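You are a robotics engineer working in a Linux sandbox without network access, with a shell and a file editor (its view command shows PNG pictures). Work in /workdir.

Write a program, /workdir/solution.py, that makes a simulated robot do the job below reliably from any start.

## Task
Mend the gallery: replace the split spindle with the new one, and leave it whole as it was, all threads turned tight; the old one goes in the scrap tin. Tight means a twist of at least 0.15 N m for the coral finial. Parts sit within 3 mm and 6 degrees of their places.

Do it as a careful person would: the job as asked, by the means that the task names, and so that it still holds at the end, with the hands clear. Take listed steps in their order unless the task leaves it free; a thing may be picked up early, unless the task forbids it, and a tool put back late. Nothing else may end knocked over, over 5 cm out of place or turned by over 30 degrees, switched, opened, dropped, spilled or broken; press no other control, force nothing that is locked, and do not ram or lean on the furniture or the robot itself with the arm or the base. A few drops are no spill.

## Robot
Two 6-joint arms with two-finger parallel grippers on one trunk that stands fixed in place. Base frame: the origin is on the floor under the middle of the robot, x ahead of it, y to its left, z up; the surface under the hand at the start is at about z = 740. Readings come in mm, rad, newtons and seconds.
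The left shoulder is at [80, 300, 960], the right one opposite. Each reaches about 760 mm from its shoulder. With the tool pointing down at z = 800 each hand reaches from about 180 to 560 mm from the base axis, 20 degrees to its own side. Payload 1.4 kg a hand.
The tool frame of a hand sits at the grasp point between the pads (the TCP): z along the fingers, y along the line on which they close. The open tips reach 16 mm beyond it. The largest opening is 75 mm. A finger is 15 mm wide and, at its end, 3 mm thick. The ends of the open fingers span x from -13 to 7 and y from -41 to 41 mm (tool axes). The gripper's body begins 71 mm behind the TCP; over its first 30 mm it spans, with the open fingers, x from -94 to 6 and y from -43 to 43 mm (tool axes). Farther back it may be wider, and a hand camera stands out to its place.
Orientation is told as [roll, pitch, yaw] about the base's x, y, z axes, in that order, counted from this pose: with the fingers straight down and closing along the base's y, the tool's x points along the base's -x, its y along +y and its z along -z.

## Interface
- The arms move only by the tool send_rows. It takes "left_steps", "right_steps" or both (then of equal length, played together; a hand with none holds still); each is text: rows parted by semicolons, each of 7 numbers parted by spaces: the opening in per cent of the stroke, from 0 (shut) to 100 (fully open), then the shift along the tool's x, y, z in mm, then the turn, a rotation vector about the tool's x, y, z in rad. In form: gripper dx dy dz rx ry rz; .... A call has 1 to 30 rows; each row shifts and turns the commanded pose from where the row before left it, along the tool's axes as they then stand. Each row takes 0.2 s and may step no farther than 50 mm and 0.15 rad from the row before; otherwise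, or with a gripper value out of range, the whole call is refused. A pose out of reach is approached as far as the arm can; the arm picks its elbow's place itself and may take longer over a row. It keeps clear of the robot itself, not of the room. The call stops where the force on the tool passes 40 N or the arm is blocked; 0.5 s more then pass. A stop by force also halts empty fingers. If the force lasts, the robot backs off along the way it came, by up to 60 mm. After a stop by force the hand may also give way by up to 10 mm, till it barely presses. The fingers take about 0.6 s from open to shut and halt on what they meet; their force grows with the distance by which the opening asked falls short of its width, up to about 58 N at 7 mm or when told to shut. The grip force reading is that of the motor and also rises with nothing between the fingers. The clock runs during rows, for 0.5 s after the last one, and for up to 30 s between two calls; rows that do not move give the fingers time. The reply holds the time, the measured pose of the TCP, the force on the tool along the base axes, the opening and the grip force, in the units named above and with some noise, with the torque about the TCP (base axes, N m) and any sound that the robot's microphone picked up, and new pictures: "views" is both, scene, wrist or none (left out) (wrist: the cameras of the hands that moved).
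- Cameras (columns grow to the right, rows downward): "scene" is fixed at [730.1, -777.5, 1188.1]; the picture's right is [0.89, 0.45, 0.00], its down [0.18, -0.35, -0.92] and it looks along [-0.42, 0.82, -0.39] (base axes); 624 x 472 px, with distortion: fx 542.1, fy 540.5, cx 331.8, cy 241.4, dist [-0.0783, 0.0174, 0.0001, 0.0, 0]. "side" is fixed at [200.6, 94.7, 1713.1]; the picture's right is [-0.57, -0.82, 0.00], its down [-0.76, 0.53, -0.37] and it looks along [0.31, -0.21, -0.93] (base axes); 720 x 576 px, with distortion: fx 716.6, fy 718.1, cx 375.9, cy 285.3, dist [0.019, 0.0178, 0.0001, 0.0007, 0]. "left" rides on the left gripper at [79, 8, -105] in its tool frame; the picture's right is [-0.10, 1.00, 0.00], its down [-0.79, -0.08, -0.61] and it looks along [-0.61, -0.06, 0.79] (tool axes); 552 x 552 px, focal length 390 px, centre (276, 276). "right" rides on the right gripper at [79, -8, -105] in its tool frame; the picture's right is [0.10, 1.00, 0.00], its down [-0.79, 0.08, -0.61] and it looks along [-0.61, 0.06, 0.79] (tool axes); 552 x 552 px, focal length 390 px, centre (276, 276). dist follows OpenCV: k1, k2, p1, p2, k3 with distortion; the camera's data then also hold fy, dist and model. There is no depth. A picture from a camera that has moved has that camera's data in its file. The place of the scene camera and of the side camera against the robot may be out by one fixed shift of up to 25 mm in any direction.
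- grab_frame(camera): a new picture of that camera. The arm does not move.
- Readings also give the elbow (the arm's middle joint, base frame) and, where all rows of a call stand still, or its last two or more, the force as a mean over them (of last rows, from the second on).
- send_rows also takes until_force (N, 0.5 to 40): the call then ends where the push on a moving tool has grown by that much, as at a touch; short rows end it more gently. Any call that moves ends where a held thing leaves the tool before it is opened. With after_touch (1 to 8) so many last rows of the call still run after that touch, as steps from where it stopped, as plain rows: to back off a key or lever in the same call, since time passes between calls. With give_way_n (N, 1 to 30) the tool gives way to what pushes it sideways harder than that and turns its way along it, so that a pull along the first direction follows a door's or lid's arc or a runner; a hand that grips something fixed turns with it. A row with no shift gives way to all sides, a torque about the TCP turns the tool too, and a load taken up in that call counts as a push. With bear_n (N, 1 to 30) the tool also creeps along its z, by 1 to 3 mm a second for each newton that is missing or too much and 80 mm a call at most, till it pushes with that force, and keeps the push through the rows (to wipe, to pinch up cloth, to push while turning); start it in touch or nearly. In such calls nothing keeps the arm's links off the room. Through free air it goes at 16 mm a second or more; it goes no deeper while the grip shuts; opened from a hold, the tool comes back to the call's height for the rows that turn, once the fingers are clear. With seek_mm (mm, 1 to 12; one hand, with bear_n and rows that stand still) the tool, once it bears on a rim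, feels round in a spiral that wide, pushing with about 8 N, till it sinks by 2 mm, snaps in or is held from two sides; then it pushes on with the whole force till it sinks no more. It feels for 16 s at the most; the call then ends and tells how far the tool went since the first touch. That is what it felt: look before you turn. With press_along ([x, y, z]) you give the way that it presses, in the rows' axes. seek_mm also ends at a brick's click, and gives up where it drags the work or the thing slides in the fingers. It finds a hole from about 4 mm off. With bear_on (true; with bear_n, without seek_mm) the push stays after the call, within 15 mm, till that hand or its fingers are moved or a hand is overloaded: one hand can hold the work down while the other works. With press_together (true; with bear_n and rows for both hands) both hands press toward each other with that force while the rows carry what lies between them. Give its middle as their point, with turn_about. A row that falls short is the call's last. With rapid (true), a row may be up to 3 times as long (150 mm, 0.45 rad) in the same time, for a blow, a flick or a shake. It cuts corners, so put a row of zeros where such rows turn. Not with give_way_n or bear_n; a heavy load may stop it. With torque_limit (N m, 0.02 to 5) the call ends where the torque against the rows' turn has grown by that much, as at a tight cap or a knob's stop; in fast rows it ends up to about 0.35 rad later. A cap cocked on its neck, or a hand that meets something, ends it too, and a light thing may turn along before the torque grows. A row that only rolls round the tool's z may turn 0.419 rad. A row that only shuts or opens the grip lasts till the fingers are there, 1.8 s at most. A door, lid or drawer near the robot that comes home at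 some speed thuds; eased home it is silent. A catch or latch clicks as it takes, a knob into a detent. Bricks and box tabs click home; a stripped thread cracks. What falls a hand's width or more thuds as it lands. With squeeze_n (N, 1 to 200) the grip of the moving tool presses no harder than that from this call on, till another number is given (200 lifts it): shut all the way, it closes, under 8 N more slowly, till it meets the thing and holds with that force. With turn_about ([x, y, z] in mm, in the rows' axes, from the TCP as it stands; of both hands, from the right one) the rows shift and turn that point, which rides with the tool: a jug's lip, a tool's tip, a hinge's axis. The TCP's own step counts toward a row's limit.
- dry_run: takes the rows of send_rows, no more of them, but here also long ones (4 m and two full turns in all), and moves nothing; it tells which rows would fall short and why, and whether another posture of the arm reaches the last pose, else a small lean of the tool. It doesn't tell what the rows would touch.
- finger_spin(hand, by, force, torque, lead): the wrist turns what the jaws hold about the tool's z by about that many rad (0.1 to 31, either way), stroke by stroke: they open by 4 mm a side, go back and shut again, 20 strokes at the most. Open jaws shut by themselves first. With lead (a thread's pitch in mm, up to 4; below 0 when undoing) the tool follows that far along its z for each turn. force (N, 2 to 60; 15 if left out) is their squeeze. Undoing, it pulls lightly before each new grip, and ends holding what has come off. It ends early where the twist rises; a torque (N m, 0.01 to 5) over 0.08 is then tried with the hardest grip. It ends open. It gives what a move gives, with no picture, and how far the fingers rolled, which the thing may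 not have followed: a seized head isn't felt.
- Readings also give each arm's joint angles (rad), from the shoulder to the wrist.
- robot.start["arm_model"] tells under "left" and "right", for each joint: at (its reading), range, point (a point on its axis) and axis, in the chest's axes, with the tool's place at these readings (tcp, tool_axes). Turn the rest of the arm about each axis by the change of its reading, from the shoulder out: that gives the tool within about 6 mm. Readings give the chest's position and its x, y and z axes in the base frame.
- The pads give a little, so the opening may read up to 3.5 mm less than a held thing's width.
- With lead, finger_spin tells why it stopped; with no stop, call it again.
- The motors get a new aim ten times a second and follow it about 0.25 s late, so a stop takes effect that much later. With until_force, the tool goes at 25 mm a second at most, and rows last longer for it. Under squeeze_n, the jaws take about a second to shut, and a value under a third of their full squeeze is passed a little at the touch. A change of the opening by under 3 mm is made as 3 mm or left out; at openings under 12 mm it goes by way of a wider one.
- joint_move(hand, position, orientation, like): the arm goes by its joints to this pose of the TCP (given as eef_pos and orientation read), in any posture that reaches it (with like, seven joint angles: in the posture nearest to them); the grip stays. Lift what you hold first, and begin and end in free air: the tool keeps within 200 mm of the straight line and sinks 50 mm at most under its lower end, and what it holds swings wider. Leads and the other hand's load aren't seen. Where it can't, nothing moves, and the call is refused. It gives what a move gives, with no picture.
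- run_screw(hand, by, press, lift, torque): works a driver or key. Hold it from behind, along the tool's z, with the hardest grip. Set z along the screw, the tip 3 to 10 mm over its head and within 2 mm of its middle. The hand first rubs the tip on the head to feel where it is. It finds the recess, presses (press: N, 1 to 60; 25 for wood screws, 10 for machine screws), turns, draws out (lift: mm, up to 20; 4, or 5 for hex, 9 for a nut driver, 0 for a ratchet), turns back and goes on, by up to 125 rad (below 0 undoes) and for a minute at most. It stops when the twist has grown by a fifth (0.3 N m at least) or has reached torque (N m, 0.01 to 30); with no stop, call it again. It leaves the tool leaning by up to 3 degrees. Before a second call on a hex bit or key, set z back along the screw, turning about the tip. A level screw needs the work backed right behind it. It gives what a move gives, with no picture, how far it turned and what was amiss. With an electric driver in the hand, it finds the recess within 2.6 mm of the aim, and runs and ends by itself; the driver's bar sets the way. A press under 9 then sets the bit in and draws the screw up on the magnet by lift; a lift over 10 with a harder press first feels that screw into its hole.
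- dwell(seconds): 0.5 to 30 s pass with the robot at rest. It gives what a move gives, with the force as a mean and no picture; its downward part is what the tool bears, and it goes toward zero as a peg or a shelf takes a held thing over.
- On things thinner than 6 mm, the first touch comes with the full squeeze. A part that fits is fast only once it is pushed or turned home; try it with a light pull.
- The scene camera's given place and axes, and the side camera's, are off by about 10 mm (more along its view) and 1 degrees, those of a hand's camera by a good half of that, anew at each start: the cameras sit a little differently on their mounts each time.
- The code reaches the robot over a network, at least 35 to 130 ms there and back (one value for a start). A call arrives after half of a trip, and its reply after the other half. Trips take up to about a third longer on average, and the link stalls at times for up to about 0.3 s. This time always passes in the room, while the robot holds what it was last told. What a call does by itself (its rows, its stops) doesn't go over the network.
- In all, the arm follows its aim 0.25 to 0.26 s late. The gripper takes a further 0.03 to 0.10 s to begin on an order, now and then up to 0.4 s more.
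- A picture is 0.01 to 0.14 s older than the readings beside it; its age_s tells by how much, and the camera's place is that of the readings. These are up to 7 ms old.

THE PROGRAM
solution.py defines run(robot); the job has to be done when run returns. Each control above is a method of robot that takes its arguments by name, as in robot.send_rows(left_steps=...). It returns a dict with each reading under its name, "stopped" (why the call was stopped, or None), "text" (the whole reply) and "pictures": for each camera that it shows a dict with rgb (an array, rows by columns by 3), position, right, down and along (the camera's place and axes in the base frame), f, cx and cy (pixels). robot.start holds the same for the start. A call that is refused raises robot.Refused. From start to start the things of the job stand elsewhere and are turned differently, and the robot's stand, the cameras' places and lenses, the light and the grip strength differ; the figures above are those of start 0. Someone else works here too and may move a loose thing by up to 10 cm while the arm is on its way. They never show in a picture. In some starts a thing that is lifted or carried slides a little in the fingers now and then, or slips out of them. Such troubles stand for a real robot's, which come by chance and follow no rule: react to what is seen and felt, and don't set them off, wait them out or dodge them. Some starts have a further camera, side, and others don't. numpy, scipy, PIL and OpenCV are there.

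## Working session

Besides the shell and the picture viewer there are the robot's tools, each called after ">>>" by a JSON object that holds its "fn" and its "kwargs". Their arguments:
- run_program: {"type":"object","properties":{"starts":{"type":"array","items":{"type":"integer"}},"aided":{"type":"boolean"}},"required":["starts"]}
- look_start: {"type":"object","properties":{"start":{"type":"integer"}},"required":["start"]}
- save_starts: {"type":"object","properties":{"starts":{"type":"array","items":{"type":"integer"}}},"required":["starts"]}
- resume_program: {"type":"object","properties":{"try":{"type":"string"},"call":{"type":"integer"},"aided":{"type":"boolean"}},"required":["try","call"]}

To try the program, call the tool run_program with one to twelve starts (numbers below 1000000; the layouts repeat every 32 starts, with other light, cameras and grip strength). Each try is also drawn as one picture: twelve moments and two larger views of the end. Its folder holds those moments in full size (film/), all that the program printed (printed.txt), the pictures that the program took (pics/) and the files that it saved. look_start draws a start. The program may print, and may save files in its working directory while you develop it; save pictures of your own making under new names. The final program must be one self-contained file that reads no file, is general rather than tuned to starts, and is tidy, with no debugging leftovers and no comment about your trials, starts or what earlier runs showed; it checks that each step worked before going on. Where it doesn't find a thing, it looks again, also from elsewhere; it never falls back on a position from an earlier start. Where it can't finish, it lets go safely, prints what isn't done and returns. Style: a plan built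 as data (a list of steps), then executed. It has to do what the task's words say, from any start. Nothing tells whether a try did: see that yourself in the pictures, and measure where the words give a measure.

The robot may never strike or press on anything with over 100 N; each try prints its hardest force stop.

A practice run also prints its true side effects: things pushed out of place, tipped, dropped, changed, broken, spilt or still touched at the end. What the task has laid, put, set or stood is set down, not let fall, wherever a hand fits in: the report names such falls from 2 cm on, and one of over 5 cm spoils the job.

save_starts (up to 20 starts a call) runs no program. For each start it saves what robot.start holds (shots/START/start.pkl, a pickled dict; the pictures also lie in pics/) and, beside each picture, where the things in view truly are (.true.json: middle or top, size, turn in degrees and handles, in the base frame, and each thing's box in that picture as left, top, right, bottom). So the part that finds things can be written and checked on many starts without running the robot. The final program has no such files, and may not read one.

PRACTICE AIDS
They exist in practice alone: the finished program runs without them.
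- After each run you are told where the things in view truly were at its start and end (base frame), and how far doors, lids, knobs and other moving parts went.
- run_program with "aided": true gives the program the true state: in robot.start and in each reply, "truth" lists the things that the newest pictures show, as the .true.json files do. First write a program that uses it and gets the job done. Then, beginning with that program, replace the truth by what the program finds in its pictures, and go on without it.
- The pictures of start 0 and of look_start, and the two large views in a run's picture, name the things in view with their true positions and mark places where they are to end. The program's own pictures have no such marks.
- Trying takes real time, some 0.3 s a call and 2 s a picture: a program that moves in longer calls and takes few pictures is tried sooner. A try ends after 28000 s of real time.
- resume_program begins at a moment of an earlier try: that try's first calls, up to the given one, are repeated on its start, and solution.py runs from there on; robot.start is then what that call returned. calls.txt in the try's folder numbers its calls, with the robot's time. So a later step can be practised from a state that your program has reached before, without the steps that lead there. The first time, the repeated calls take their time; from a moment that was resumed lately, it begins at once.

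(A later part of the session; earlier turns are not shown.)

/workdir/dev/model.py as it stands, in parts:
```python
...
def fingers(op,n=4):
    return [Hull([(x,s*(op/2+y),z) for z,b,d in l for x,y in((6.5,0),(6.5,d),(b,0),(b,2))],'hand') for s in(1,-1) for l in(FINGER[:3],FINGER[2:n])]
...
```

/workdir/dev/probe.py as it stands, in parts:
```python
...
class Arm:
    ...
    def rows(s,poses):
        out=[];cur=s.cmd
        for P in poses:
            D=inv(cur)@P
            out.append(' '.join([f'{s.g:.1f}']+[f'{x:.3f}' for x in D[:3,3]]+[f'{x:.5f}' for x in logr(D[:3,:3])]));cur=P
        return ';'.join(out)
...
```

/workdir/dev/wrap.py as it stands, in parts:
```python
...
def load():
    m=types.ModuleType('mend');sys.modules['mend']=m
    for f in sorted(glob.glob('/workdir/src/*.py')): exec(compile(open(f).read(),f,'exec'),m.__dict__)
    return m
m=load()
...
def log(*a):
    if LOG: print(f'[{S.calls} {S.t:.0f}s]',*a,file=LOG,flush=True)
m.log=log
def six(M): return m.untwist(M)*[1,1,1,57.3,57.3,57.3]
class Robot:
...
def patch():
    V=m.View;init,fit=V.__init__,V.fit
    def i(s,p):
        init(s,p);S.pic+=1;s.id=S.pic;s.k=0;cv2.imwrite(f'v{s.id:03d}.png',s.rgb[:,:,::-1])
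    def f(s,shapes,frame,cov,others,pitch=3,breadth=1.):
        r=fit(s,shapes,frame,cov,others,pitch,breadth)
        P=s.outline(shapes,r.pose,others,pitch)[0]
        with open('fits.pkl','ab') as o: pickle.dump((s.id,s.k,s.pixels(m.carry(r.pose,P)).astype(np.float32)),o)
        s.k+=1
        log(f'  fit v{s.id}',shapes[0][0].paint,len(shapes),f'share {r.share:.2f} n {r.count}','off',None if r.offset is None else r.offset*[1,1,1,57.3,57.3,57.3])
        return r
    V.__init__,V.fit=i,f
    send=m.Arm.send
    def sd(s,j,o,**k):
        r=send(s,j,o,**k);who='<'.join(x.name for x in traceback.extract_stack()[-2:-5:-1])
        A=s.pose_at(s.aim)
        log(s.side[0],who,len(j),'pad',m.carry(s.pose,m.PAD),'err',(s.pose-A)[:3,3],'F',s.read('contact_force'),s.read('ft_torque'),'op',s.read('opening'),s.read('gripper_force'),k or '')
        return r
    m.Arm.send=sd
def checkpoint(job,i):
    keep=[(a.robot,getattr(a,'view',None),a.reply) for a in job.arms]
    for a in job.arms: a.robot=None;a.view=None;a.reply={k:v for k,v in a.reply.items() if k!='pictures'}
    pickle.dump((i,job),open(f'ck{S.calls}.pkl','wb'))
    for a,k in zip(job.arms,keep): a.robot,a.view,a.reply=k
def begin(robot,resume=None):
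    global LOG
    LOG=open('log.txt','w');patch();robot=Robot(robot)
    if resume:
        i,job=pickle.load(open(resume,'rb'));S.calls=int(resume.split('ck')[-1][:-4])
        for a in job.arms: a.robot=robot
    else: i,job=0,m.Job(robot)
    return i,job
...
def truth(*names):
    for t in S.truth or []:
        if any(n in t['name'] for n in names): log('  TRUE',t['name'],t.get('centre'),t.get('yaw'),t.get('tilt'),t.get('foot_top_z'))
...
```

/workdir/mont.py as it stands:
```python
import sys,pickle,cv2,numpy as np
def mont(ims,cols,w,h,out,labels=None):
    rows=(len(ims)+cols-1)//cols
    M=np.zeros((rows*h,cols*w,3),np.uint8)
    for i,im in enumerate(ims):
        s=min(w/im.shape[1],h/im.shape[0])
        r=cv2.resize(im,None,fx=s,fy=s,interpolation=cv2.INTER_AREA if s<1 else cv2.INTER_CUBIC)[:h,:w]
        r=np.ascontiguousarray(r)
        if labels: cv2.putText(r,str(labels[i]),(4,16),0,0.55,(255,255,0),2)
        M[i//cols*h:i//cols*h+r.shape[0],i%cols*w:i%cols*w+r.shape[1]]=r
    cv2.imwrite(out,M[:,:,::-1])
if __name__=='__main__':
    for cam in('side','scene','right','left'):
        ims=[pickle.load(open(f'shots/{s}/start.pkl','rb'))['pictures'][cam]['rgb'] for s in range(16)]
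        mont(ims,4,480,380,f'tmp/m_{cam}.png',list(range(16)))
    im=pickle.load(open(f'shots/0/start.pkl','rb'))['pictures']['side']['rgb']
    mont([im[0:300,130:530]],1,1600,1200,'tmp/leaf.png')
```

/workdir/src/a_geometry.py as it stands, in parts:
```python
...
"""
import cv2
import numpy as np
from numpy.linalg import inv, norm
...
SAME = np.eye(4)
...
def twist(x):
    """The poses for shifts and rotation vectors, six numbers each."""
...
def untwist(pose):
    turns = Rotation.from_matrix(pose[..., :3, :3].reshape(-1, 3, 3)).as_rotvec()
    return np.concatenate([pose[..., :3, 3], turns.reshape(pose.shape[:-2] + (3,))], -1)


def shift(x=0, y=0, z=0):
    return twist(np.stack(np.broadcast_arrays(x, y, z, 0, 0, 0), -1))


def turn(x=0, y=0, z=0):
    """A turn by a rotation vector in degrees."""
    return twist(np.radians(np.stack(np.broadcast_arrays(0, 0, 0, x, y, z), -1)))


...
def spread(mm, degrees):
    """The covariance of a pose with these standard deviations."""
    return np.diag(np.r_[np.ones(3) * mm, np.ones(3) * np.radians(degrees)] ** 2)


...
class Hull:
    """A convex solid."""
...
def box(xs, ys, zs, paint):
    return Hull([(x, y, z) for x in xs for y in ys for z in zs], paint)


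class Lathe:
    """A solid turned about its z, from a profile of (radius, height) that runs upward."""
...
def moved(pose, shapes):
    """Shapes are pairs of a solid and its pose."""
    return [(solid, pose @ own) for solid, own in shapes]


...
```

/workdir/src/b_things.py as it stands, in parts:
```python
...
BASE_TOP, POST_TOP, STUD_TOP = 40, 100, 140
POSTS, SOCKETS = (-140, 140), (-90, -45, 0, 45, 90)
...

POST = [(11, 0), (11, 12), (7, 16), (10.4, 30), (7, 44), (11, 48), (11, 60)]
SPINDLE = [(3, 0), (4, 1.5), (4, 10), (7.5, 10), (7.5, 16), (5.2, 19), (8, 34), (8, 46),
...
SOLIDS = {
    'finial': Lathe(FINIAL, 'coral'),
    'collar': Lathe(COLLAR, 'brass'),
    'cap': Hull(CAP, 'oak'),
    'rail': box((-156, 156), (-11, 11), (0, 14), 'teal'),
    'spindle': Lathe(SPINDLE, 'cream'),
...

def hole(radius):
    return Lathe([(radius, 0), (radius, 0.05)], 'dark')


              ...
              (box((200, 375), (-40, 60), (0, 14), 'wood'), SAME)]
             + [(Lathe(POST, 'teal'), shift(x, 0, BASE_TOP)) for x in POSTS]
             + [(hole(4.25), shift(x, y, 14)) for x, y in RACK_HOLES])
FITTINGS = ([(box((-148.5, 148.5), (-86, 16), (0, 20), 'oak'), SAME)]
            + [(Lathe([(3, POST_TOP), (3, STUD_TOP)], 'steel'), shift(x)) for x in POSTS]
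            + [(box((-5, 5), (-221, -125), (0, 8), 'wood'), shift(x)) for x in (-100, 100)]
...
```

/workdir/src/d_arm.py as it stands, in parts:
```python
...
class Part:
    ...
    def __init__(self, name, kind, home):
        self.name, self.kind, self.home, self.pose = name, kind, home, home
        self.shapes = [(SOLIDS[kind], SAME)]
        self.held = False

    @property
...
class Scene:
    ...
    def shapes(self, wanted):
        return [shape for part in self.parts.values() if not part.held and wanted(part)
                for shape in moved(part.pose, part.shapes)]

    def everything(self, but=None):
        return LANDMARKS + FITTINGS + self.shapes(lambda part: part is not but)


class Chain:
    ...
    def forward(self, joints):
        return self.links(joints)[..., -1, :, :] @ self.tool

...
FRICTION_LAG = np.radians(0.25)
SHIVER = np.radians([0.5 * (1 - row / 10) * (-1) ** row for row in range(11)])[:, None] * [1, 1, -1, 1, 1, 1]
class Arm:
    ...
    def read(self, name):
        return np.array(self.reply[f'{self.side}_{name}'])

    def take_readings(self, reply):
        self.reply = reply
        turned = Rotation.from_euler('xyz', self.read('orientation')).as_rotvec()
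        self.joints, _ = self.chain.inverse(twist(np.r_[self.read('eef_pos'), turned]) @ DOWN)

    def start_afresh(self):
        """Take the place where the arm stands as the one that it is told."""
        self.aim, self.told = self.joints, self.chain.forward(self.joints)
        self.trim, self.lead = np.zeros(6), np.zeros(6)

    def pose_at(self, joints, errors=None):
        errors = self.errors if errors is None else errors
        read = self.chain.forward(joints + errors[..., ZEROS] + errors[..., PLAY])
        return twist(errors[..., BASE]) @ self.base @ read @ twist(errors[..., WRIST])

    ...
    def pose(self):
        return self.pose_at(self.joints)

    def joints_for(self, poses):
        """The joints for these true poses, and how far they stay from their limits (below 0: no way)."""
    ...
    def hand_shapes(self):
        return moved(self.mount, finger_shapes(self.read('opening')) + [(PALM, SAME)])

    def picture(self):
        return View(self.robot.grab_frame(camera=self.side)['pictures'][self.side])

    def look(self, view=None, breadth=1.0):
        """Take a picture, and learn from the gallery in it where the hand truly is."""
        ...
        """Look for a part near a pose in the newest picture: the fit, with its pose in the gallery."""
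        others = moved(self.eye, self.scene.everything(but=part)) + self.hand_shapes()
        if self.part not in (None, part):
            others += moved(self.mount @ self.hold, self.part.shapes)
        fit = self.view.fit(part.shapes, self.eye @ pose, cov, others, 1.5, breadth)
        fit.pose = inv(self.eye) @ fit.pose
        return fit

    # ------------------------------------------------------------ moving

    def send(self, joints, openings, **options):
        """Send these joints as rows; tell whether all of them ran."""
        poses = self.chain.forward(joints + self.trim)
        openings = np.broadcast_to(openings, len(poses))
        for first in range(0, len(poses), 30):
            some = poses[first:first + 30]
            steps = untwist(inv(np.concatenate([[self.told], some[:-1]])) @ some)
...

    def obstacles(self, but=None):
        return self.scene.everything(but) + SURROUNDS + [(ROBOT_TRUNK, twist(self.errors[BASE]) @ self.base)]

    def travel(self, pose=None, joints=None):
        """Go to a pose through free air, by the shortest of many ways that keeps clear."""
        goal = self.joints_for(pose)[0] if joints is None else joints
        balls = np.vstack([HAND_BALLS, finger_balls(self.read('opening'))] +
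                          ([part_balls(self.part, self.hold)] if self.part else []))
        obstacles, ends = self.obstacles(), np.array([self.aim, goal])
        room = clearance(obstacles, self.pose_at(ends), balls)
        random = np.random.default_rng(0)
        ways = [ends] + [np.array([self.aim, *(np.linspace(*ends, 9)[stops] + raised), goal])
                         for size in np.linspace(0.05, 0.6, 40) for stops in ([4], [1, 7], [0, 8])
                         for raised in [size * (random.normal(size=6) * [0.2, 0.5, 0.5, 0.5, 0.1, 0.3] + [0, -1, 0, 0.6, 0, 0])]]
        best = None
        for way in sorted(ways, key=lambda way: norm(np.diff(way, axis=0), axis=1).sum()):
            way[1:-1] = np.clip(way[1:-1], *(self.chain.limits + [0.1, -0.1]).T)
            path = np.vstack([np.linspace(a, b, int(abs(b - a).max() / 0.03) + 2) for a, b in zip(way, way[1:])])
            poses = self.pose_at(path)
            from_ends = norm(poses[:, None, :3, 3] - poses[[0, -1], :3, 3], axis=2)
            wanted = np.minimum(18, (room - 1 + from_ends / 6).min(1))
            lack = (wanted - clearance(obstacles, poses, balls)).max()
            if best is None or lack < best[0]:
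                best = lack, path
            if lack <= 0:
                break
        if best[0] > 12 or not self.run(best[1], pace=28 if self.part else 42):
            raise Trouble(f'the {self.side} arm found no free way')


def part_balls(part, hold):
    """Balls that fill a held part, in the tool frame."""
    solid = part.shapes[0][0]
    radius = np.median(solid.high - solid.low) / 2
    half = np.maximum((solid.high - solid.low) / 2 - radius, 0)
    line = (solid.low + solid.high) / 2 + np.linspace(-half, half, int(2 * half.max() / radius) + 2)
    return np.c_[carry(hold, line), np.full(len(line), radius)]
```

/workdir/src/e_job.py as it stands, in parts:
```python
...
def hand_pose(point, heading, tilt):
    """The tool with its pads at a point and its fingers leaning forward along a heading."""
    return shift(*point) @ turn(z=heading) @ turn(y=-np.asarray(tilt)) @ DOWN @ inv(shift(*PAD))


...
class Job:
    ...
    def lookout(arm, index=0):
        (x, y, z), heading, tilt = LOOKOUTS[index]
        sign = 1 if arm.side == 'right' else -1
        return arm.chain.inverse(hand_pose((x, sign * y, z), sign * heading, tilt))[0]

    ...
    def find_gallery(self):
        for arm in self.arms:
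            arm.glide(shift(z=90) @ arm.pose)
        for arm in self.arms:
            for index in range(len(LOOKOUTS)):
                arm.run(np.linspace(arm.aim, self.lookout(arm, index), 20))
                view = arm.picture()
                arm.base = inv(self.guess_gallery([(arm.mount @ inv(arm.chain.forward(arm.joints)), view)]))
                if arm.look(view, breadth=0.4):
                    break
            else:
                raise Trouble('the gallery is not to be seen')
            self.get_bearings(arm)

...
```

View /workdir/tmp/pm.png

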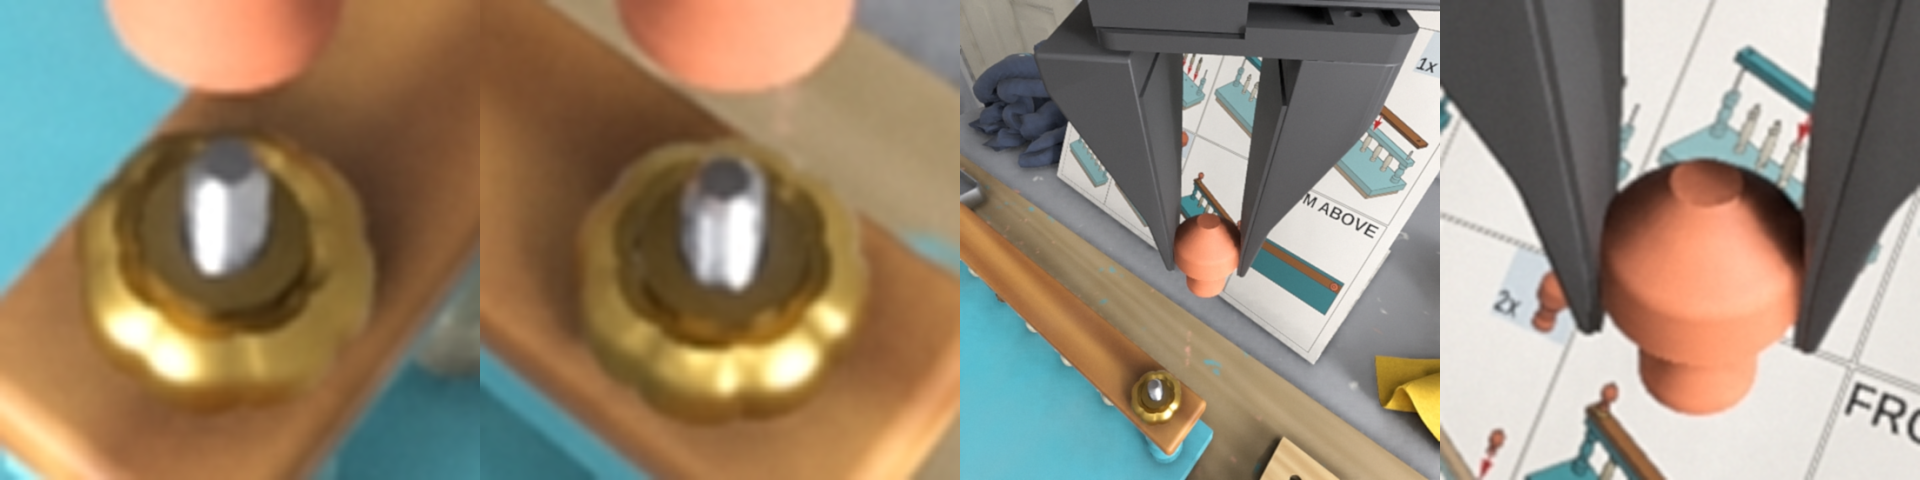

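```bash
cd /workdir; python3 - <<'E'
s=open('src/d_arm.py').read()
a=s.index("    # ------------------------------------------------------------ moving");b=s.index("    def obstacles(")
s=s[:a]+'''    def look_at_load(self):
        """Measure in the newest picture how the held part sits in the fingers."""
        pad = shift(*PAD)
        fit = self.view.fit(moved(inv(pad) @ self.hold, self.part.shapes), self.mount @ pad,
                            spread((3, 0.5, 3), (1.5, 6, 1.5)),
                            self.hand_shapes() + moved(self.eye, self.scene.everything()), 1.5)
        if fit.share > 0.55:
            self.hold = pad @ twist(fit.offset) @ inv(pad) @ self.hold
        return fit.share > 0.55

    # ------------------------------------------------------------ moving: rows gather until go()

    def pause(self, rows=1):
        self.rows += [(self.aim + self.lead, self.opening)] * rows
        return self

    def grip(self, opening):
        self.opening = opening
        return self.pause()

    def follow(self, path, pace=40.0, swing=0.13):
        """Along a path of joints, at most so many mm and rad a row, leading the friction."""
        path = np.vstack([self.aim, path])
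        steps = untwist(inv(self.chain.forward(path[:-1])) @ self.chain.forward(path[1:]))
        times = np.r_[0, np.cumsum(np.maximum(norm(steps[:, :3], axis=1) / pace,
                                              norm(steps[:, 3:], axis=1) / swing) + 1e-6)]
        ticks = np.linspace(0, times[-1], int(np.ceil(times[-1])) + 1)[1:]
        for joints in np.transpose([np.interp(ticks, times, joint) for joint in path.T]):
            self.lead = np.clip(self.lead + 2 * (joints - self.aim), -FRICTION_LAG, FRICTION_LAG)
            self.aim = joints
            self.pause()
        return self

    def glide(self, *poses, **speed):
        """Through the poses in straight lines."""
        poses = np.array([self.pose_at(self.aim), *poses])
        parts = np.linspace(0, 1, 7)[1:, None] * untwist(inv(poses[:-1]) @ poses[1:])[:, None]
        return self.follow(self.joints_for((poses[:-1, None] @ twist(parts)).reshape(-1, 4, 4))[0], **speed)

    def shiver(self):
        """A dying shiver, which takes the joints through their friction to the aim."""
        self.lead = np.zeros(6)
        self.rows += [(joints, self.opening) for joints in self.aim + SHIVER]
        return self

    def go(self, **options):
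        """Send the gathered rows; tell whether all of them ran."""
        rows, self.rows = self.rows, []
        for first in range(0, len(rows), 30):
            joints, openings = map(np.array, zip(*rows[first:first + 30]))
            poses = self.chain.forward(joints + self.trim)
            steps = untwist(inv(np.concatenate([[self.told], poses[:-1]])) @ poses)
            text = ';'.join(' '.join(f'{number:.6f}' for number in row)
                            for row in np.c_[openings * 100 / STROKE, steps])
            self.take_readings(self.robot.send_rows(**{f'{self.side}_steps': text}, **options))
            self.told = poses[-1]
            if self.reply['stopped']:
                self.start_afresh()
                return False
        return True

    def settle(self, pose, within=0.5):
        """Come to rest right at a pose."""
        self.glide(pose, pace=15)
        for gain in (1, 0.7, 0.5):
            self.shiver().go()
            self.trim += gain * np.clip(self.aim - self.joints, -0.02, 0.02)
            if norm((self.pose - pose)[:3, 3]) < within:
                break

'''+s[b:]
s=s.replace("not self.run(best[1], pace=28 if self.part else 42)","not self.follow(best[1], pace=28 if self.part else 42).pause().go()")
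s=s.replace("self.trim, self.lead = np.zeros(6), np.zeros(6)","self.trim, self.lead, self.rows = np.zeros(6), np.zeros(6), []")
open('src/d_arm.py','w').write(s)
s=open('src/e_job.py').read()
s=s.replace("arm.glide(shift(z=90) @ arm.pose)","arm.glide(shift(z=90) @ arm.pose).go()").replace("arm.run(np.linspace(arm.aim, self.lookout(arm, index), 20))","arm.follow(np.linspace(arm.aim, self.lookout(arm, index), 20)).pause().go()")
open('src/e_job.py','w').write(s)
s=open('dev/wrap.py').read()
s=s.replace("send=m.Arm.send","send=m.Arm.go").replace("def sd(s,j,o,**k):\n        r=send(s,j,o,**k);","def sd(s,**k):\n        j=s.rows;r=send(s,**k);").replace("m.Arm.send=sd","m.Arm.go=sd").replace("[-2:-5:-1]","[-2:-4:-1]")
s=s.replace("f'[{S.calls} {S.t:.0f}s]'","f'[{S.calls} {S.t:.0f}s {time.time()-S.real:.0f}r]'").replace("for a in job.arms: a.robot=robot","for a in job.arms: a.robot=robot;a.rows=[]")
open('dev/wrap.py','w').write(s)
E
cat > solution.py <<'E'
import sys
sys.path.insert(0,'/workdir/dev')
from wrap import *
from mend import *
@guard
def run(robot):
    i,job=begin(robot,'/workdir/runs/008_start3/ck139.pkl')
    f=job.scene.parts['right finial'];a=job.arms[0];tilt,h0,h1=5,32.3,212.3;mid=122
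    a.hold=a.hold@turn(z=h1)
    P=lambda z,h:shift(140,0,z)@turn(z=h)@inv(a.hold)
    a.glide(P(160,mid),*P(146,np.linspace(mid,h1,10))).pause().go(squeeze_n=200);a.grip(20).go()
    a.look();a.look_at_load();a.settle(P(143,h1));a.look();a.look_at_load();log('foot',six(a.pose@a.hold));truth('finial')
    a.glide(P(131,h1),pace=2).pause().go();a.look();a.look_at_load();log('foot',six(a.pose@a.hold));truth('finial')
    for h in np.arange(h1,h0-1,-30):
        a.glide(*P(131,np.linspace(min(h+30,h1),h,5))).pause().go();z=a.pose[2,3]
        a.glide(P(141,h),pace=4).pause().go();log('rise',h,a.pose[2,3]-z)
        if a.pose[2,3]-z<2: break
    else:
        checkpoint(job,1);return
    a.glide(P(135,h)).pause().go();a.look();truth('finial')
    z=135.5
    for k in range(14):
        p=(140,0,z+21.5)
        a.grip(38).glide(*hand_pose(p,np.linspace(h,h1,20),tilt),swing=.4).pause(2).grip(21.5);h=h0
        ok=a.glide(*hand_pose(p,np.linspace(h1,h0,20),tilt),swing=.4 if k<9 else .13).pause().go(**(dict(rapid=True) if k<9 else dict(rapid=True,torque_limit=.2)));z=max(130,z-.5)
        log('heading',six(a.pose@DOWN)[5],np.degrees(a.aim-a.joints))
        if k%4==0 or k>9 or not ok: a.picture();truth('finial')
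        if not ok: break
    a.grip(38).glide(*hand_pose(p,np.linspace(six(a.pose@DOWN)[5]%360,mid,20),tilt)).go();a.settle(hand_pose(p,mid,tilt));a.grip(0).go()
    checkpoint(job,1)
    for d in(1,2,3,4,6,8,11,14,18,24,30,40,60):
        a.glide(hand_pose(p,mid-d,tilt),swing=.05).pause(4).go();log('heading',mid-d,six(a.pose@DOWN)[5],np.degrees(a.aim-a.joints))
        if d in(8,18,30,60):a.picture();truth('finial','dresser')
    a.grip(38).go()
E
```

```text
(no output)
```

>>> {"fn": "resume_program", "kwargs": {"try": "008_start3", "call": 139, "aided": true}}

```text
start 3: the program ran to its end; ended at 439 s after 62 calls; force stops 0; side effects: none; picture: runs/009_start3/film.png
truly, at the start (base frame, mm): spindle middle [408.0, 80.0, 822.0], turned -90.0 degrees; spindle middle [388.0, -275.0, 796.0], turned -90.0 degrees; spindle middle [408.0, -10.0, 822.0], turned -90.0 degrees; spindle middle [408.0, -55.0, 822.0], turned -90.0 degrees; spindle middle [408.0, -100.0, 822.0], turned -90.0 degrees; gallery rail middle [408.0, -10.0, 859.0], turned -90.0 degrees; oak capping strip middle [408.0, -10.0, 870.0], turned -90.0 degrees; brass collar middle [408.0, 130.0, 878.0], turned -90.0 degrees; brass collar middle [408.0, -150.0, 878.0], turned -90.0 degrees; coral finial middle [408.0, 130.0, 899.0], turned -90.0 degrees; coral finial middle [408.0, -150.0, 899.0], turned -90.0 degrees; split spindle middle [408.0, 35.0, 822.0], turned -90.0 degrees; scrap tray top [428.0, 290.0, 756.0], turned -90.0 degrees; scrap tin middle [428.0, 290.0, 764.0], turned -90.0 degrees; paint-spattered t-shirt middle [675.0, 364.0, 780.0], its own corners (two of the hem, then the upper outer ends) [[557.0, 373.0, 742.0], [686.0, 383.0, 741.0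], [573.0, 258.0, 741.0], [602.0, 433.0, 741.0]], the middle of its top edge [808.0, 338.0, 746.0], 13% lying open; repair work board middle [343.0, -10.0, 753.0], turned -90.0 degrees
truly, at the end (base frame, mm): spindle middle [408.0, 80.0, 822.0], turned -90.0 degrees; spindle middle [389.0, -275.0, 796.0], turned -104.0 degrees; spindle middle [408.0, -10.0, 822.0], turned -90.0 degrees; spindle middle [408.0, -55.0, 822.0], turned -90.0 degrees; spindle middle [408.0, -100.0, 822.0], turned -90.0 degrees; gallery rail middle [408.0, -10.0, 859.0], turned -90.0 degrees; oak capping strip middle [408.0, -10.0, 870.0], turned -90.0 degrees; brass collar middle [408.0, 130.0, 878.0], turned -90.0 degrees; brass collar middle [408.0, -150.0, 878.0], turned -90.0 degrees; coral finial middle [408.0, 130.0, 899.0], turned -90.0 degrees; coral finial middle [530.0, -270.0, 753.0], turned -28.0 degrees; split spindle middle [408.0, 35.0, 822.0], turned -90.0 degrees; scrap tray top [428.0, 290.0, 756.0], turned -90.0 degrees; dresser gallery middle [373.0, -10.0, 822.0], turned -90.0 degrees; repair work board middle [343.0, -10.0, 753.0], turned -90.0 degrees; gallery leaflet middle [655.0, -2.0, 873.0], turned -94.0 degrees
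```

```bash
cd /workdir; grep -v "130.0, 899" runs/009*/log.txt | cut -c1-200 | sed 's/run<run//'
```

```text
[140 293s 447r] r  18 pad [139.9   -8.59 164.6 ] err [-0.08 -8.59 -2.9 ] F [ 0.7  0.9 -0.3] [-0.03  0.03 -0.03] op 23.5 56.4 {'squeeze_n': 200}
[141 294s 448r] r  1 pad [140.21  -9.12 164.4 ] err [ 0.21 -9.1  -3.11] F [ 1.1  0.7 -0.8] [-0.04 -0.02  0.04] op 23.5 36.0 
[142 294s 450r]   fit v1 teal 22 share 0.82 n 589 off [-0.51  0.37 -0.19 -0.06  0.13 -0.15]
[142 294s 450r]   fit v1 coral 1 share 0.90 n 239 off [ 1.46  0.01  0.53 -0.28  0.69  0.03]
[143 298s 453r] r settle<run 12 pad [139.66  -8.25 162.66] err [ 0.85 -7.52 -2.51] F [ 0.2  0.1 -0.3] [0.   0.01 0.  ] op 23.5 36.3 
[144 300s 459r] r settle<run 11 pad [141.23  -7.49 162.18] err [ 2.39 -6.69 -2.99] F [0.3 0.2 0.8] [-0.04  0.03  0.  ] op 23.5 36.1 
[145 303s 465r] r settle<run 11 pad [141.68  -7.02 162.12] err [ 2.83 -6.2  -3.06] F [-0.1 -0.4  0.1] [-0.04  0.01  0.  ] op 23.5 36.3 
[146 303s 467r]   fit v2 teal 22 share 0.81 n 599 off [ 1.44  0.01 -0.23  0.12 -0.04  0.2 ]
[146 303s 467r]   fit v2 coral 1 share 0.91 n 239 off [ 0.07  0.   -0.09 -0.08  0.1   0.01]
[146 303s 467r] foot [ 142.23   -7.33  139.93    0.33   -1.49 -147.68]
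[146 303s 467r]   TRUE coral finial [401.0, -152.0, 909.0] -95.0 1 [892.0, 926.0]
[147 306s 472r] r  8 pad [140.58  -6.66 161.34] err [ 1.82 -5.81  8.24] F [-2.1  0.4  9.1] [ 0.03 -0.06  0.  ] op 23.5 36.3 
[148 306s 473r]   fit v3 teal 22 share 0.82 n 606 off [ 0.45 -0.15  0.4  -0.07 -0.16  0.14]
[148 306s 473r]   fit v3 coral 1 share 0.91 n 238 off [-0.07 -0.01  0.08 -0.01 -0.13 -0.  ]
[148 306s 473r] foot [ 141.74   -6.34  139.49   -0.08   -1.16 -147.83]
[148 306s 473r]   TRUE coral finial [401.0, -152.0, 909.0] -95.0 1 [892.0, 926.0]
[149 307s 477r] r  2 pad [140.67  -6.21 162.01] err [ 1.85 -5.42  8.83] F [-1.2  1.   6.1] [ 0.07 -0.01 -0.02] op 23.5 35.8 
[150 309s 479r] r  4 pad [141.52  -2.87 163.3 ] err [ 2.7  -2.08  0.13] F [-1.1 -0.8 -0.2] [0.01 0.   0.02] op 23.5 35.6 
[150 309s 479r] rise 212.3 1.2952457392723034
[151 310s 481r] r  2 pad [141.12  -1.4  161.84] err [ 2.31 -0.66  4.67] F [-0.1  0.1  5.5] [0.05 0.   0.  ] op 23.5 36.2 
[152 310s 482r]   fit v4 teal 22 share 0.80 n 659 off [ 0.55  0.   -0.19  0.05  0.04 -0.06]
[152 310s 482r]   TRUE coral finial [407.0, -152.0, 909.0] -95.0 0 [892.0, 926.0]
[153 314s 490r]    !! send_rows None ['heard: thud']
[153 314s 490r] r  14 pad [142.88  -2.64 152.65] err [ 2.84 -2.56 -4.35] F [ 0.3  0.6 -0.4] [0.01 0.   0.04] op 21.4 0.2 {'rapid': True}
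[153 314s 490r] heading 32.162885252914776 [ 0.22 -0.11 -0.83  0.18 -0.14  0.07]
[154 314s 492r]   TRUE coral finial [530.0, -270.0, 753.0] -28.0 90 [735.0, 770.0]
[155 319s 495r] r  21 pad [142.49  -0.9  151.06] err [ 2.46 -0.85 -5.44] F [0.2 0.1 1. ] [-0.02  0.01 -0.01] op 21.4 0.1 {'rapid': True}
[155 319s 495r] heading 32.05790509454074 [ 0.27 -0.27 -0.83  0.62 -0.07  0.03]
[156 324s 498r] r  21 pad [142.94  -1.03 150.25] err [ 2.92 -0.95 -5.74] F [1.6 0.3 0.3] [ 0.02 -0.04  0.  ] op 21.4 0.1 {'rapid': True}
[156 324s 498r] heading 32.19103036145108 [ 0.39 -0.47 -0.63  0.4   0.09  0.27]
[157 329s 502r] r  21 pad [143.55  -1.64 149.59] err [ 3.51 -1.55 -5.9 ] F [1.  0.9 0.4] [-0.04  0.   -0.01] op 21.4 0.1 {'rapid': True}
[157 329s 502r] heading 31.993983758688838 [ 0.37 -0.46 -0.66  0.23 -0.11  0.04]
[158 334s 506r] r  21 pad [143.46  -1.31 148.84] err [ 3.45 -1.24 -6.15] F [0.6 0.1 0.1] [ 0.01 -0.03 -0.03] op 21.4 0.0 {'rapid': True}
[158 334s 506r] heading 32.3046575688987 [ 0.44 -0.4  -0.83  0.54  0.08  0.43]
[159 334s 507r]   TRUE coral finial [530.0, -270.0, 753.0] -28.0 90 [735.0, 770.0]
[160 340s 510r] r  21 pad [143.14  -0.91 148.37] err [ 3.12 -0.84 -6.13] F [0.1 0.2 0.8] [ 0.03 -0.02  0.  ] op 21.4 0.1 {'rapid': True}
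[160 340s 510r] heading 32.06448985973494 [ 0.38 -0.46 -0.72  0.5  -0.01  0.14]
[161 345s 514r] r  21 pad [143.12  -1.32 147.94] err [ 3.08 -1.24 -6.06] F [ 0.9 -0.3  0.2] [-0.03 -0.03  0.04] op 21.4 0.1 {'rapid': True}
[161 345s 514r] heading 32.16242024710727 [ 0.3  -0.46 -0.68  0.39 -0.15  0.15]
[162 350s 518r] r  21 pad [143.04  -0.32 148.33] err [ 3.   -0.25 -5.17] F [2.5 1.3 1.1] [ 0.    0.02 -0.05] op 21.4 0.1 {'rapid': True}
[162 350s 518r] heading 32.162260708402336 [ 0.33 -0.66 -0.17  0.07 -0.15  0.18]
[163 355s 522r] r  21 pad [143.68  -0.93 146.97] err [ 3.64 -0.84 -6.02] F [-0.3 -0.9  0.1] [-0.01 -0.03  0.  ] op 21.4 0.0 {'rapid': True}
[163 355s 522r] heading 32.057023342523514 [ 0.43 -0.64 -0.41  0.16 -0.06  0.17]
[164 355s 523r]   TRUE coral finial [530.0, -270.0, 753.0] -28.0 90 [735.0, 770.0]
[166 364s 530r] r  38 pad [143.79  -0.53 145.74] err [ 3.76 -0.44 -6.76] F [ 0.6  0.7 -0.2] [-0.02  0.   -0.03] op 21.4 0.0 {'rapid': True, 'torque_limit': 0.2}
[166 364s 530r] heading 32.168970768333864 [ 0.45 -0.82 -0.3   0.18 -0.09  0.3 ]
[168 373s 537r] r  38 pad [143.89  -0.42 146.09] err [ 3.84 -0.33 -5.91] F [0.  1.  0.2] [0.   0.01 0.02] op 21.4 0.0 {'rapid': True, 'torque_limit': 0.2}
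[168 373s 537r] heading 31.98712431184135 [ 0.44 -0.7  -0.27  0.11 -0.17  0.11]
[169 373s 538r]   TRUE coral finial [530.0, -270.0, 753.0] -28.0 90 [735.0, 770.0]
[171 382s 545r] r  38 pad [144.31  -0.53 145.84] err [ 4.26 -0.43 -5.66] F [ 0.5 -0.1  0.3] [0.01 0.02 0.  ] op 21.4 0.2 {'rapid': True, 'torque_limit': 0.2}
[171 382s 545r] heading 32.15399509436502 [ 0.47 -0.77 -0.11 -0.09 -0.22  0.3 ]
[172 382s 546r]   TRUE coral finial [530.0, -270.0, 753.0] -28.0 90 [735.0, 770.0]
[174 392s 553r] r  38 pad [144.85  -1.33 144.92] err [ 4.81 -1.22 -6.58] F [ 0.7  0.3 -0.9] [ 0.01 -0.01  0.03] op 21.4 0.1 {'rapid': True, 'torque_limit': 0.2}
[174 392s 553r] heading 32.00209729544441 [ 0.58 -0.62 -0.58  0.19 -0.04  0.26]
[175 392s 554r]   TRUE coral finial [530.0, -270.0, 753.0] -28.0 90 [735.0, 770.0]
[177 401s 561r] r  38 pad [144.89   0.37 145.29] err [ 4.85  0.47 -6.2 ] F [ 0.6 -0.1 -0.3] [ 0.03  0.   -0.02] op 21.4 0.1 {'rapid': True, 'torque_limit': 0.2}
[177 401s 561r] heading 32.17892139343796 [ 0.66 -1.01  0.12 -0.11 -0.01  0.52]
[178 401s 563r]   TRUE coral finial [530.0, -270.0, 753.0] -28.0 90 [735.0, 770.0]
[179 405s 567r] r  14 pad [142.58   0.35 145.83] err [ 2.59  0.41 -5.66] F [-2.3 -0.6 -0.4] [0.01 0.   0.02] op 38.4 0.1 
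[180 408s 569r] r settle<run 12 pad [143.83  -0.37 145.76] err [ 3.81 -0.3  -5.73] F [ 0.3  0.2 -0.4] [0.   0.01 0.02] op 38.4 0.1 
[181 410s 571r] r settle<run 11 pad [140.32  -0.87 149.94] err [ 0.3  -0.85 -1.55] F [-0.6  0.2  0.2] [-0.02  0.01  0.01] op 38.4 0.0 
[182 413s 573r] r settle<run 11 pad [140.31  -0.26 152.1 ] err [ 0.3  -0.25  0.6 ] F [ 0.1 -0.2  0. ] [ 0.04  0.01 -0.02] op 38.4 0.1 
[183 414s 574r] r  1 pad [139.7    1.18 151.62] err [-0.29  1.17  0.12] F [0.9 0.6 0.5] [-0.01  0.01  0.02] op 0.0 39.6 
[184 415s 575r] r  5 pad [139.98   0.98 151.8 ] err [-0.02  0.97  0.3 ] F [-0.3 -0.6  0.3] [-0.02  0.03 -0.02] op 0.0 39.0 
[184 415s 575r] heading 121 120.73857494856864 [ 0.06 -0.11  0.25 -0.03  0.   -0.11]
[185 417s 576r] r  5 pad [141.52   1.1  152.16] err [1.5  1.09 0.66] F [-0.8  0.8 -0.3] [0.01 0.03 0.05] op 0.0 39.8 
[185 417s 576r] heading 120 119.70392420731729 [ 0.22 -0.08  0.28 -0.18 -0.09  0.01]
[186 418s 577r] r  5 pad [141.17   1.29 152.85] err [1.16 1.29 1.35] F [-0.5 -0.3 -0.4] [ 0.   -0.01  0.02] op 0.0 39.6 
[186 418s 577r] heading 119 118.67349169258782 [ 0.23 -0.13  0.52 -0.36  0.   -0.02]
[187 420s 578r] r  5 pad [141.     2.03 152.87] err [1.   2.   1.36] F [0.  0.2 0.6] [0.03 0.04 0.  ] op 0.0 39.2 
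[187 420s 578r] heading 118 117.68607387213082 [ 0.2  -0.04  0.4  -0.08 -0.11 -0.03]
[188 422s 580r] r  5 pad [141.03   2.13 152.84] err [1.02 2.1  1.34] F [-0.4 -0.3  0.2] [-0.02  0.03  0.01] op 0.0 40.1 
[188 422s 580r] heading 116 115.62004793543413 [ 0.21 -0.1   0.48 -0.14 -0.1  -0.08]
[189 423s 581r] r  5 pad [141.57   2.44 152.84] err [1.59 2.42 1.33] F [ 0.1  0.5 -0.4] [-0.02  0.    0.03] op 0.0 40.3 
[189 423s 581r] heading 114 113.78824801624579 [ 0.34 -0.11  0.5  -0.13  0.07  0.21]
[190 423s 583r]   TRUE coral finial [530.0, -270.0, 753.0] -28.0 90 [735.0, 770.0]
[190 423s 583r]   TRUE dresser gallery [373.0, -10.0, 822.0] -90.0 0 [752.0, 892.0]
[191 425s 584r] r  6 pad [140.58   2.23 152.64] err [0.59 2.2  1.14] F [-0.5  0.7 -0.1] [-0.01  0.    0.03] op 0.0 39.2 
[191 425s 584r] heading 111 110.80101414718571 [ 0.21 -0.12  0.48 -0.07  0.06  0.09]
[192 427s 586r] r  6 pad [140.85   1.82 151.25] err [ 0.85  1.79 -0.25] F [-1.1 -0.9 -0.3] [-0.01 -0.01  0.  ] op 0.0 39.4 
[192 427s 586r] heading 108 107.58092782567854 [ 0.19 -0.04  0.03  0.3  -0.06 -0.14]
[193 428s 587r] r  6 pad [140.12   1.69 151.26] err [ 0.12  1.66 -0.25] F [ 0.5 -0.5  0.6] [-0.04 -0.01  0.  ] op 0.0 39.9 
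[193 428s 587r] heading 104 103.67720393333283 [ 0.1  -0.08  0.1   0.25 -0.04 -0.15]
[194 428s 588r]   TRUE coral finial [530.0, -270.0, 753.0] -28.0 90 [735.0, 770.0]
[194 428s 588r]   TRUE dresser gallery [373.0, -10.0, 822.0] -90.0 0 [752.0, 892.0]
[195 430s 590r] r  7 pad [140.98   0.7  151.54] err [0.96 0.71 0.04] F [-0.1  0.1 -0.1] [ 0.02 -0.04  0.01] op 0.0 40.3 
[195 430s 590r] heading 98 97.48817563228614 [ 0.16 -0.17  0.28 -0.21 -0.09 -0.29]
[196 432s 591r] r  7 pad [140.31   0.26 151.44] err [ 0.32  0.26 -0.06] F [-0.5  0.8  0.4] [-0.02  0.    0.  ] op 0.0 39.7 
[196 432s 591r] heading 92 91.86216551083047 [ 0.08 -0.04  0.05 -0.02  0.05 -0.01]
[197 432s 592r]   TRUE coral finial [530.0, -270.0, 753.0] -28.0 90 [735.0, 770.0]
[197 432s 592r]   TRUE dresser gallery [373.0, -10.0, 822.0] -90.0 0 [752.0, 892.0]
[198 435s 594r] r  8 pad [141.84   0.28 151.72] err [1.85 0.28 0.22] F [ 0.5 -0.3 -0.1] [-0.02 -0.02  0.  ] op 0.0 39.2 
[198 435s 594r] heading 82 81.80871159497289 [ 0.28  0.14 -0.17  0.07  0.07  0.14]
[199 437s 596r] r  11 pad [140.59   0.62 151.98] err [0.57 0.64 0.48] F [-0.2  0.  -0.7] [-0.01  0.01  0.02] op 0.0 39.3 
[199 437s 596r] heading 62 61.8577660046368 [ 0.13 -0.18  0.39 -0.31  0.06  0.02]
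[200 437s 597r]   TRUE coral finial [530.0, -270.0, 753.0] -28.0 90 [735.0, 770.0]
[200 437s 597r]   TRUE dresser gallery [373.0, -10.0, 822.0] -90.0 0 [752.0, 892.0]
[201 438s 598r] r  1 pad [141.67   0.8  152.09] err [1.65 0.84 0.59] F [ 0.3 -0.6 -1.1] [-0.01  0.01 -0.03] op 38.1 0.1 
```

```bash
cd /workdir
python3 - <<'E'
s=open('src/d_arm.py').read()
s=s.replace("self.trim, self.lead, self.rows = np.zeros(6), np.zeros(6), []","self.lead, self.rows = np.zeros(6), []")
s=s.replace("self.chain.forward(joints + self.trim)","self.chain.forward(joints)")
s=s.replace("""            if self.reply['stopped']:
                self.start_afresh()
                return False
""","""            if self.reply['stopped']:
                self.start_afresh()
                return False
            if 'out of reach' in self.reply['text']:
                self.trim()
""")
s=s.replace("""            self.trim += gain * np.clip(self.aim - self.joints, -0.02, 0.02)
""","""            self.trim(gain)
""")
s=s.replace("""    def settle(""",'''    def trim(self, gain=1.0):
        """Count the arm's offset from its command in, so that the next rows make up for it."""
        self.told = self.told @ twist(gain * untwist(inv(self.told) @ self.chain.forward(self.joints)))

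    def settle(''')
s=s.replace('''        self.name, self.kind, self.home, self.pose = name, kind, home, home
        self.shapes = [(SOLIDS[kind], SAME)]
        self.held = False
''','''        self.name, self.kind, self.home, self.pose = name, kind, home, home
        self.shapes = [(kind.solid, SAME)] + [(hole(3.3), shift(x, 0, kind.solid.high[2])) for x in kind.holes]
        self.held = False
''')
s=s.replace("solid = part.shapes[0][0]","solid = part.kind.solid")
open('src/d_arm.py','w').write(s)

s=open('src/b_things.py').read()
a=s.index("POST = [");b=s.index("def hole(")
s=s[:a]+'''POST = Lathe([(11, 0), (11, 12), (7, 16), (10.4, 30), (7, 44), (11, 48), (11, 60)], 'teal')
STUD = Lathe([(3, POST_TOP), (3, STUD_TOP - 1.5), (1.7, STUD_TOP)], 'steel')
TURNING = [(3, 0), (4, 1.5), (4, 10), (7.5, 10), (7.5, 16), (5.2, 19), (8, 34), (8, 46),
           (5.2, 60.7), (7.5, 63.8), (7.5, 70), (4, 70), (4, 78.5), (3, 80)]


@dataclass(eq=False)
class Kind:
    solid: object
    grip_height: float = 0.0    # of the pads over the part's foot; 0: pinched with the very tips
    entry: float = STUD_TOP     # the height at which the foot meets the stud or the socket
    holes: tuple = ()           # along x, as they show on top

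    @property
    def round(self):
        return isinstance(self.solid, Lathe)

    @property
    def width(self):
        return 2 * self.solid.high[1]


FINIAL = Kind(Lathe([(8, 0), (8, 2.5), (6.5, 6), (7.9, 13.4), (12.4, 17), (12.4, 26), (4, 34)], 'coral'), 21.5)
COLLAR = Kind(Lathe([(11.7, 0), (11.7, 4.1), (7.8, 7)], 'brass'))
CAP = Kind(Hull([(x * (159.8 - inset), y * (13.9 - inset), z) for x in (1, -1) for y in (1, -1)
                 for inset, z in ((1.4, 0), (0, 1.4), (0, 7.5), (1.4, 8.9))], 'oak'), 7.0, holes=POSTS)
RAIL = Kind(box((-156, 156), (-11, 11), (0, 14), 'teal'), 13.5, holes=POSTS)
SPINDLE = Kind(Lathe(TURNING, 'cream'), 42.0, BASE_TOP)
SPLIT_SPINDLE = Kind(Lathe(TURNING, 'brown'), 42.0, BASE_TOP)
TIN = Kind(box((-65, 65), (-55, 55), (0, 25), 'steel'))
TIN_FLOOR = 4


'''+s[b:]
s=s.replace("(Lathe(POST, 'teal'), shift","(POST, shift").replace("(Lathe([(3, POST_TOP), (3, STUD_TOP)], 'steel'), shift(x))","(STUD, shift(x))")
open('src/b_things.py','w').write(s)
s=open('src/a_geometry.py').read()
s=s.replace("import cv2\n","from dataclasses import dataclass\n\nimport cv2\n")
open('src/a_geometry.py','w').write(s)
E
ls runs/004_start3/pics | wc -l; python3 - <<'E'
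import pickle,cv2
from mont import mont
L=pickle.load(open('runs/004_start3/log.pkl','rb'))
ims=[(i,l['r']['pictures']['left']['rgb'][::-1,::-1]) for i,l in enumerate(L) if 'left' in l['r']['pictures']]
print([i for i,_ in ims])
mont([x for _,x in ims[-3:]]+[cv2.imread('runs/008_start3/v006.png')[::-1,::-1,::-1]],4,420,420,'tmp/pm.png')
E
```

```text
76
[1, 2, 4, 8, 28, 29, 30, 31, 32, 33, 34, 35, 36]
```

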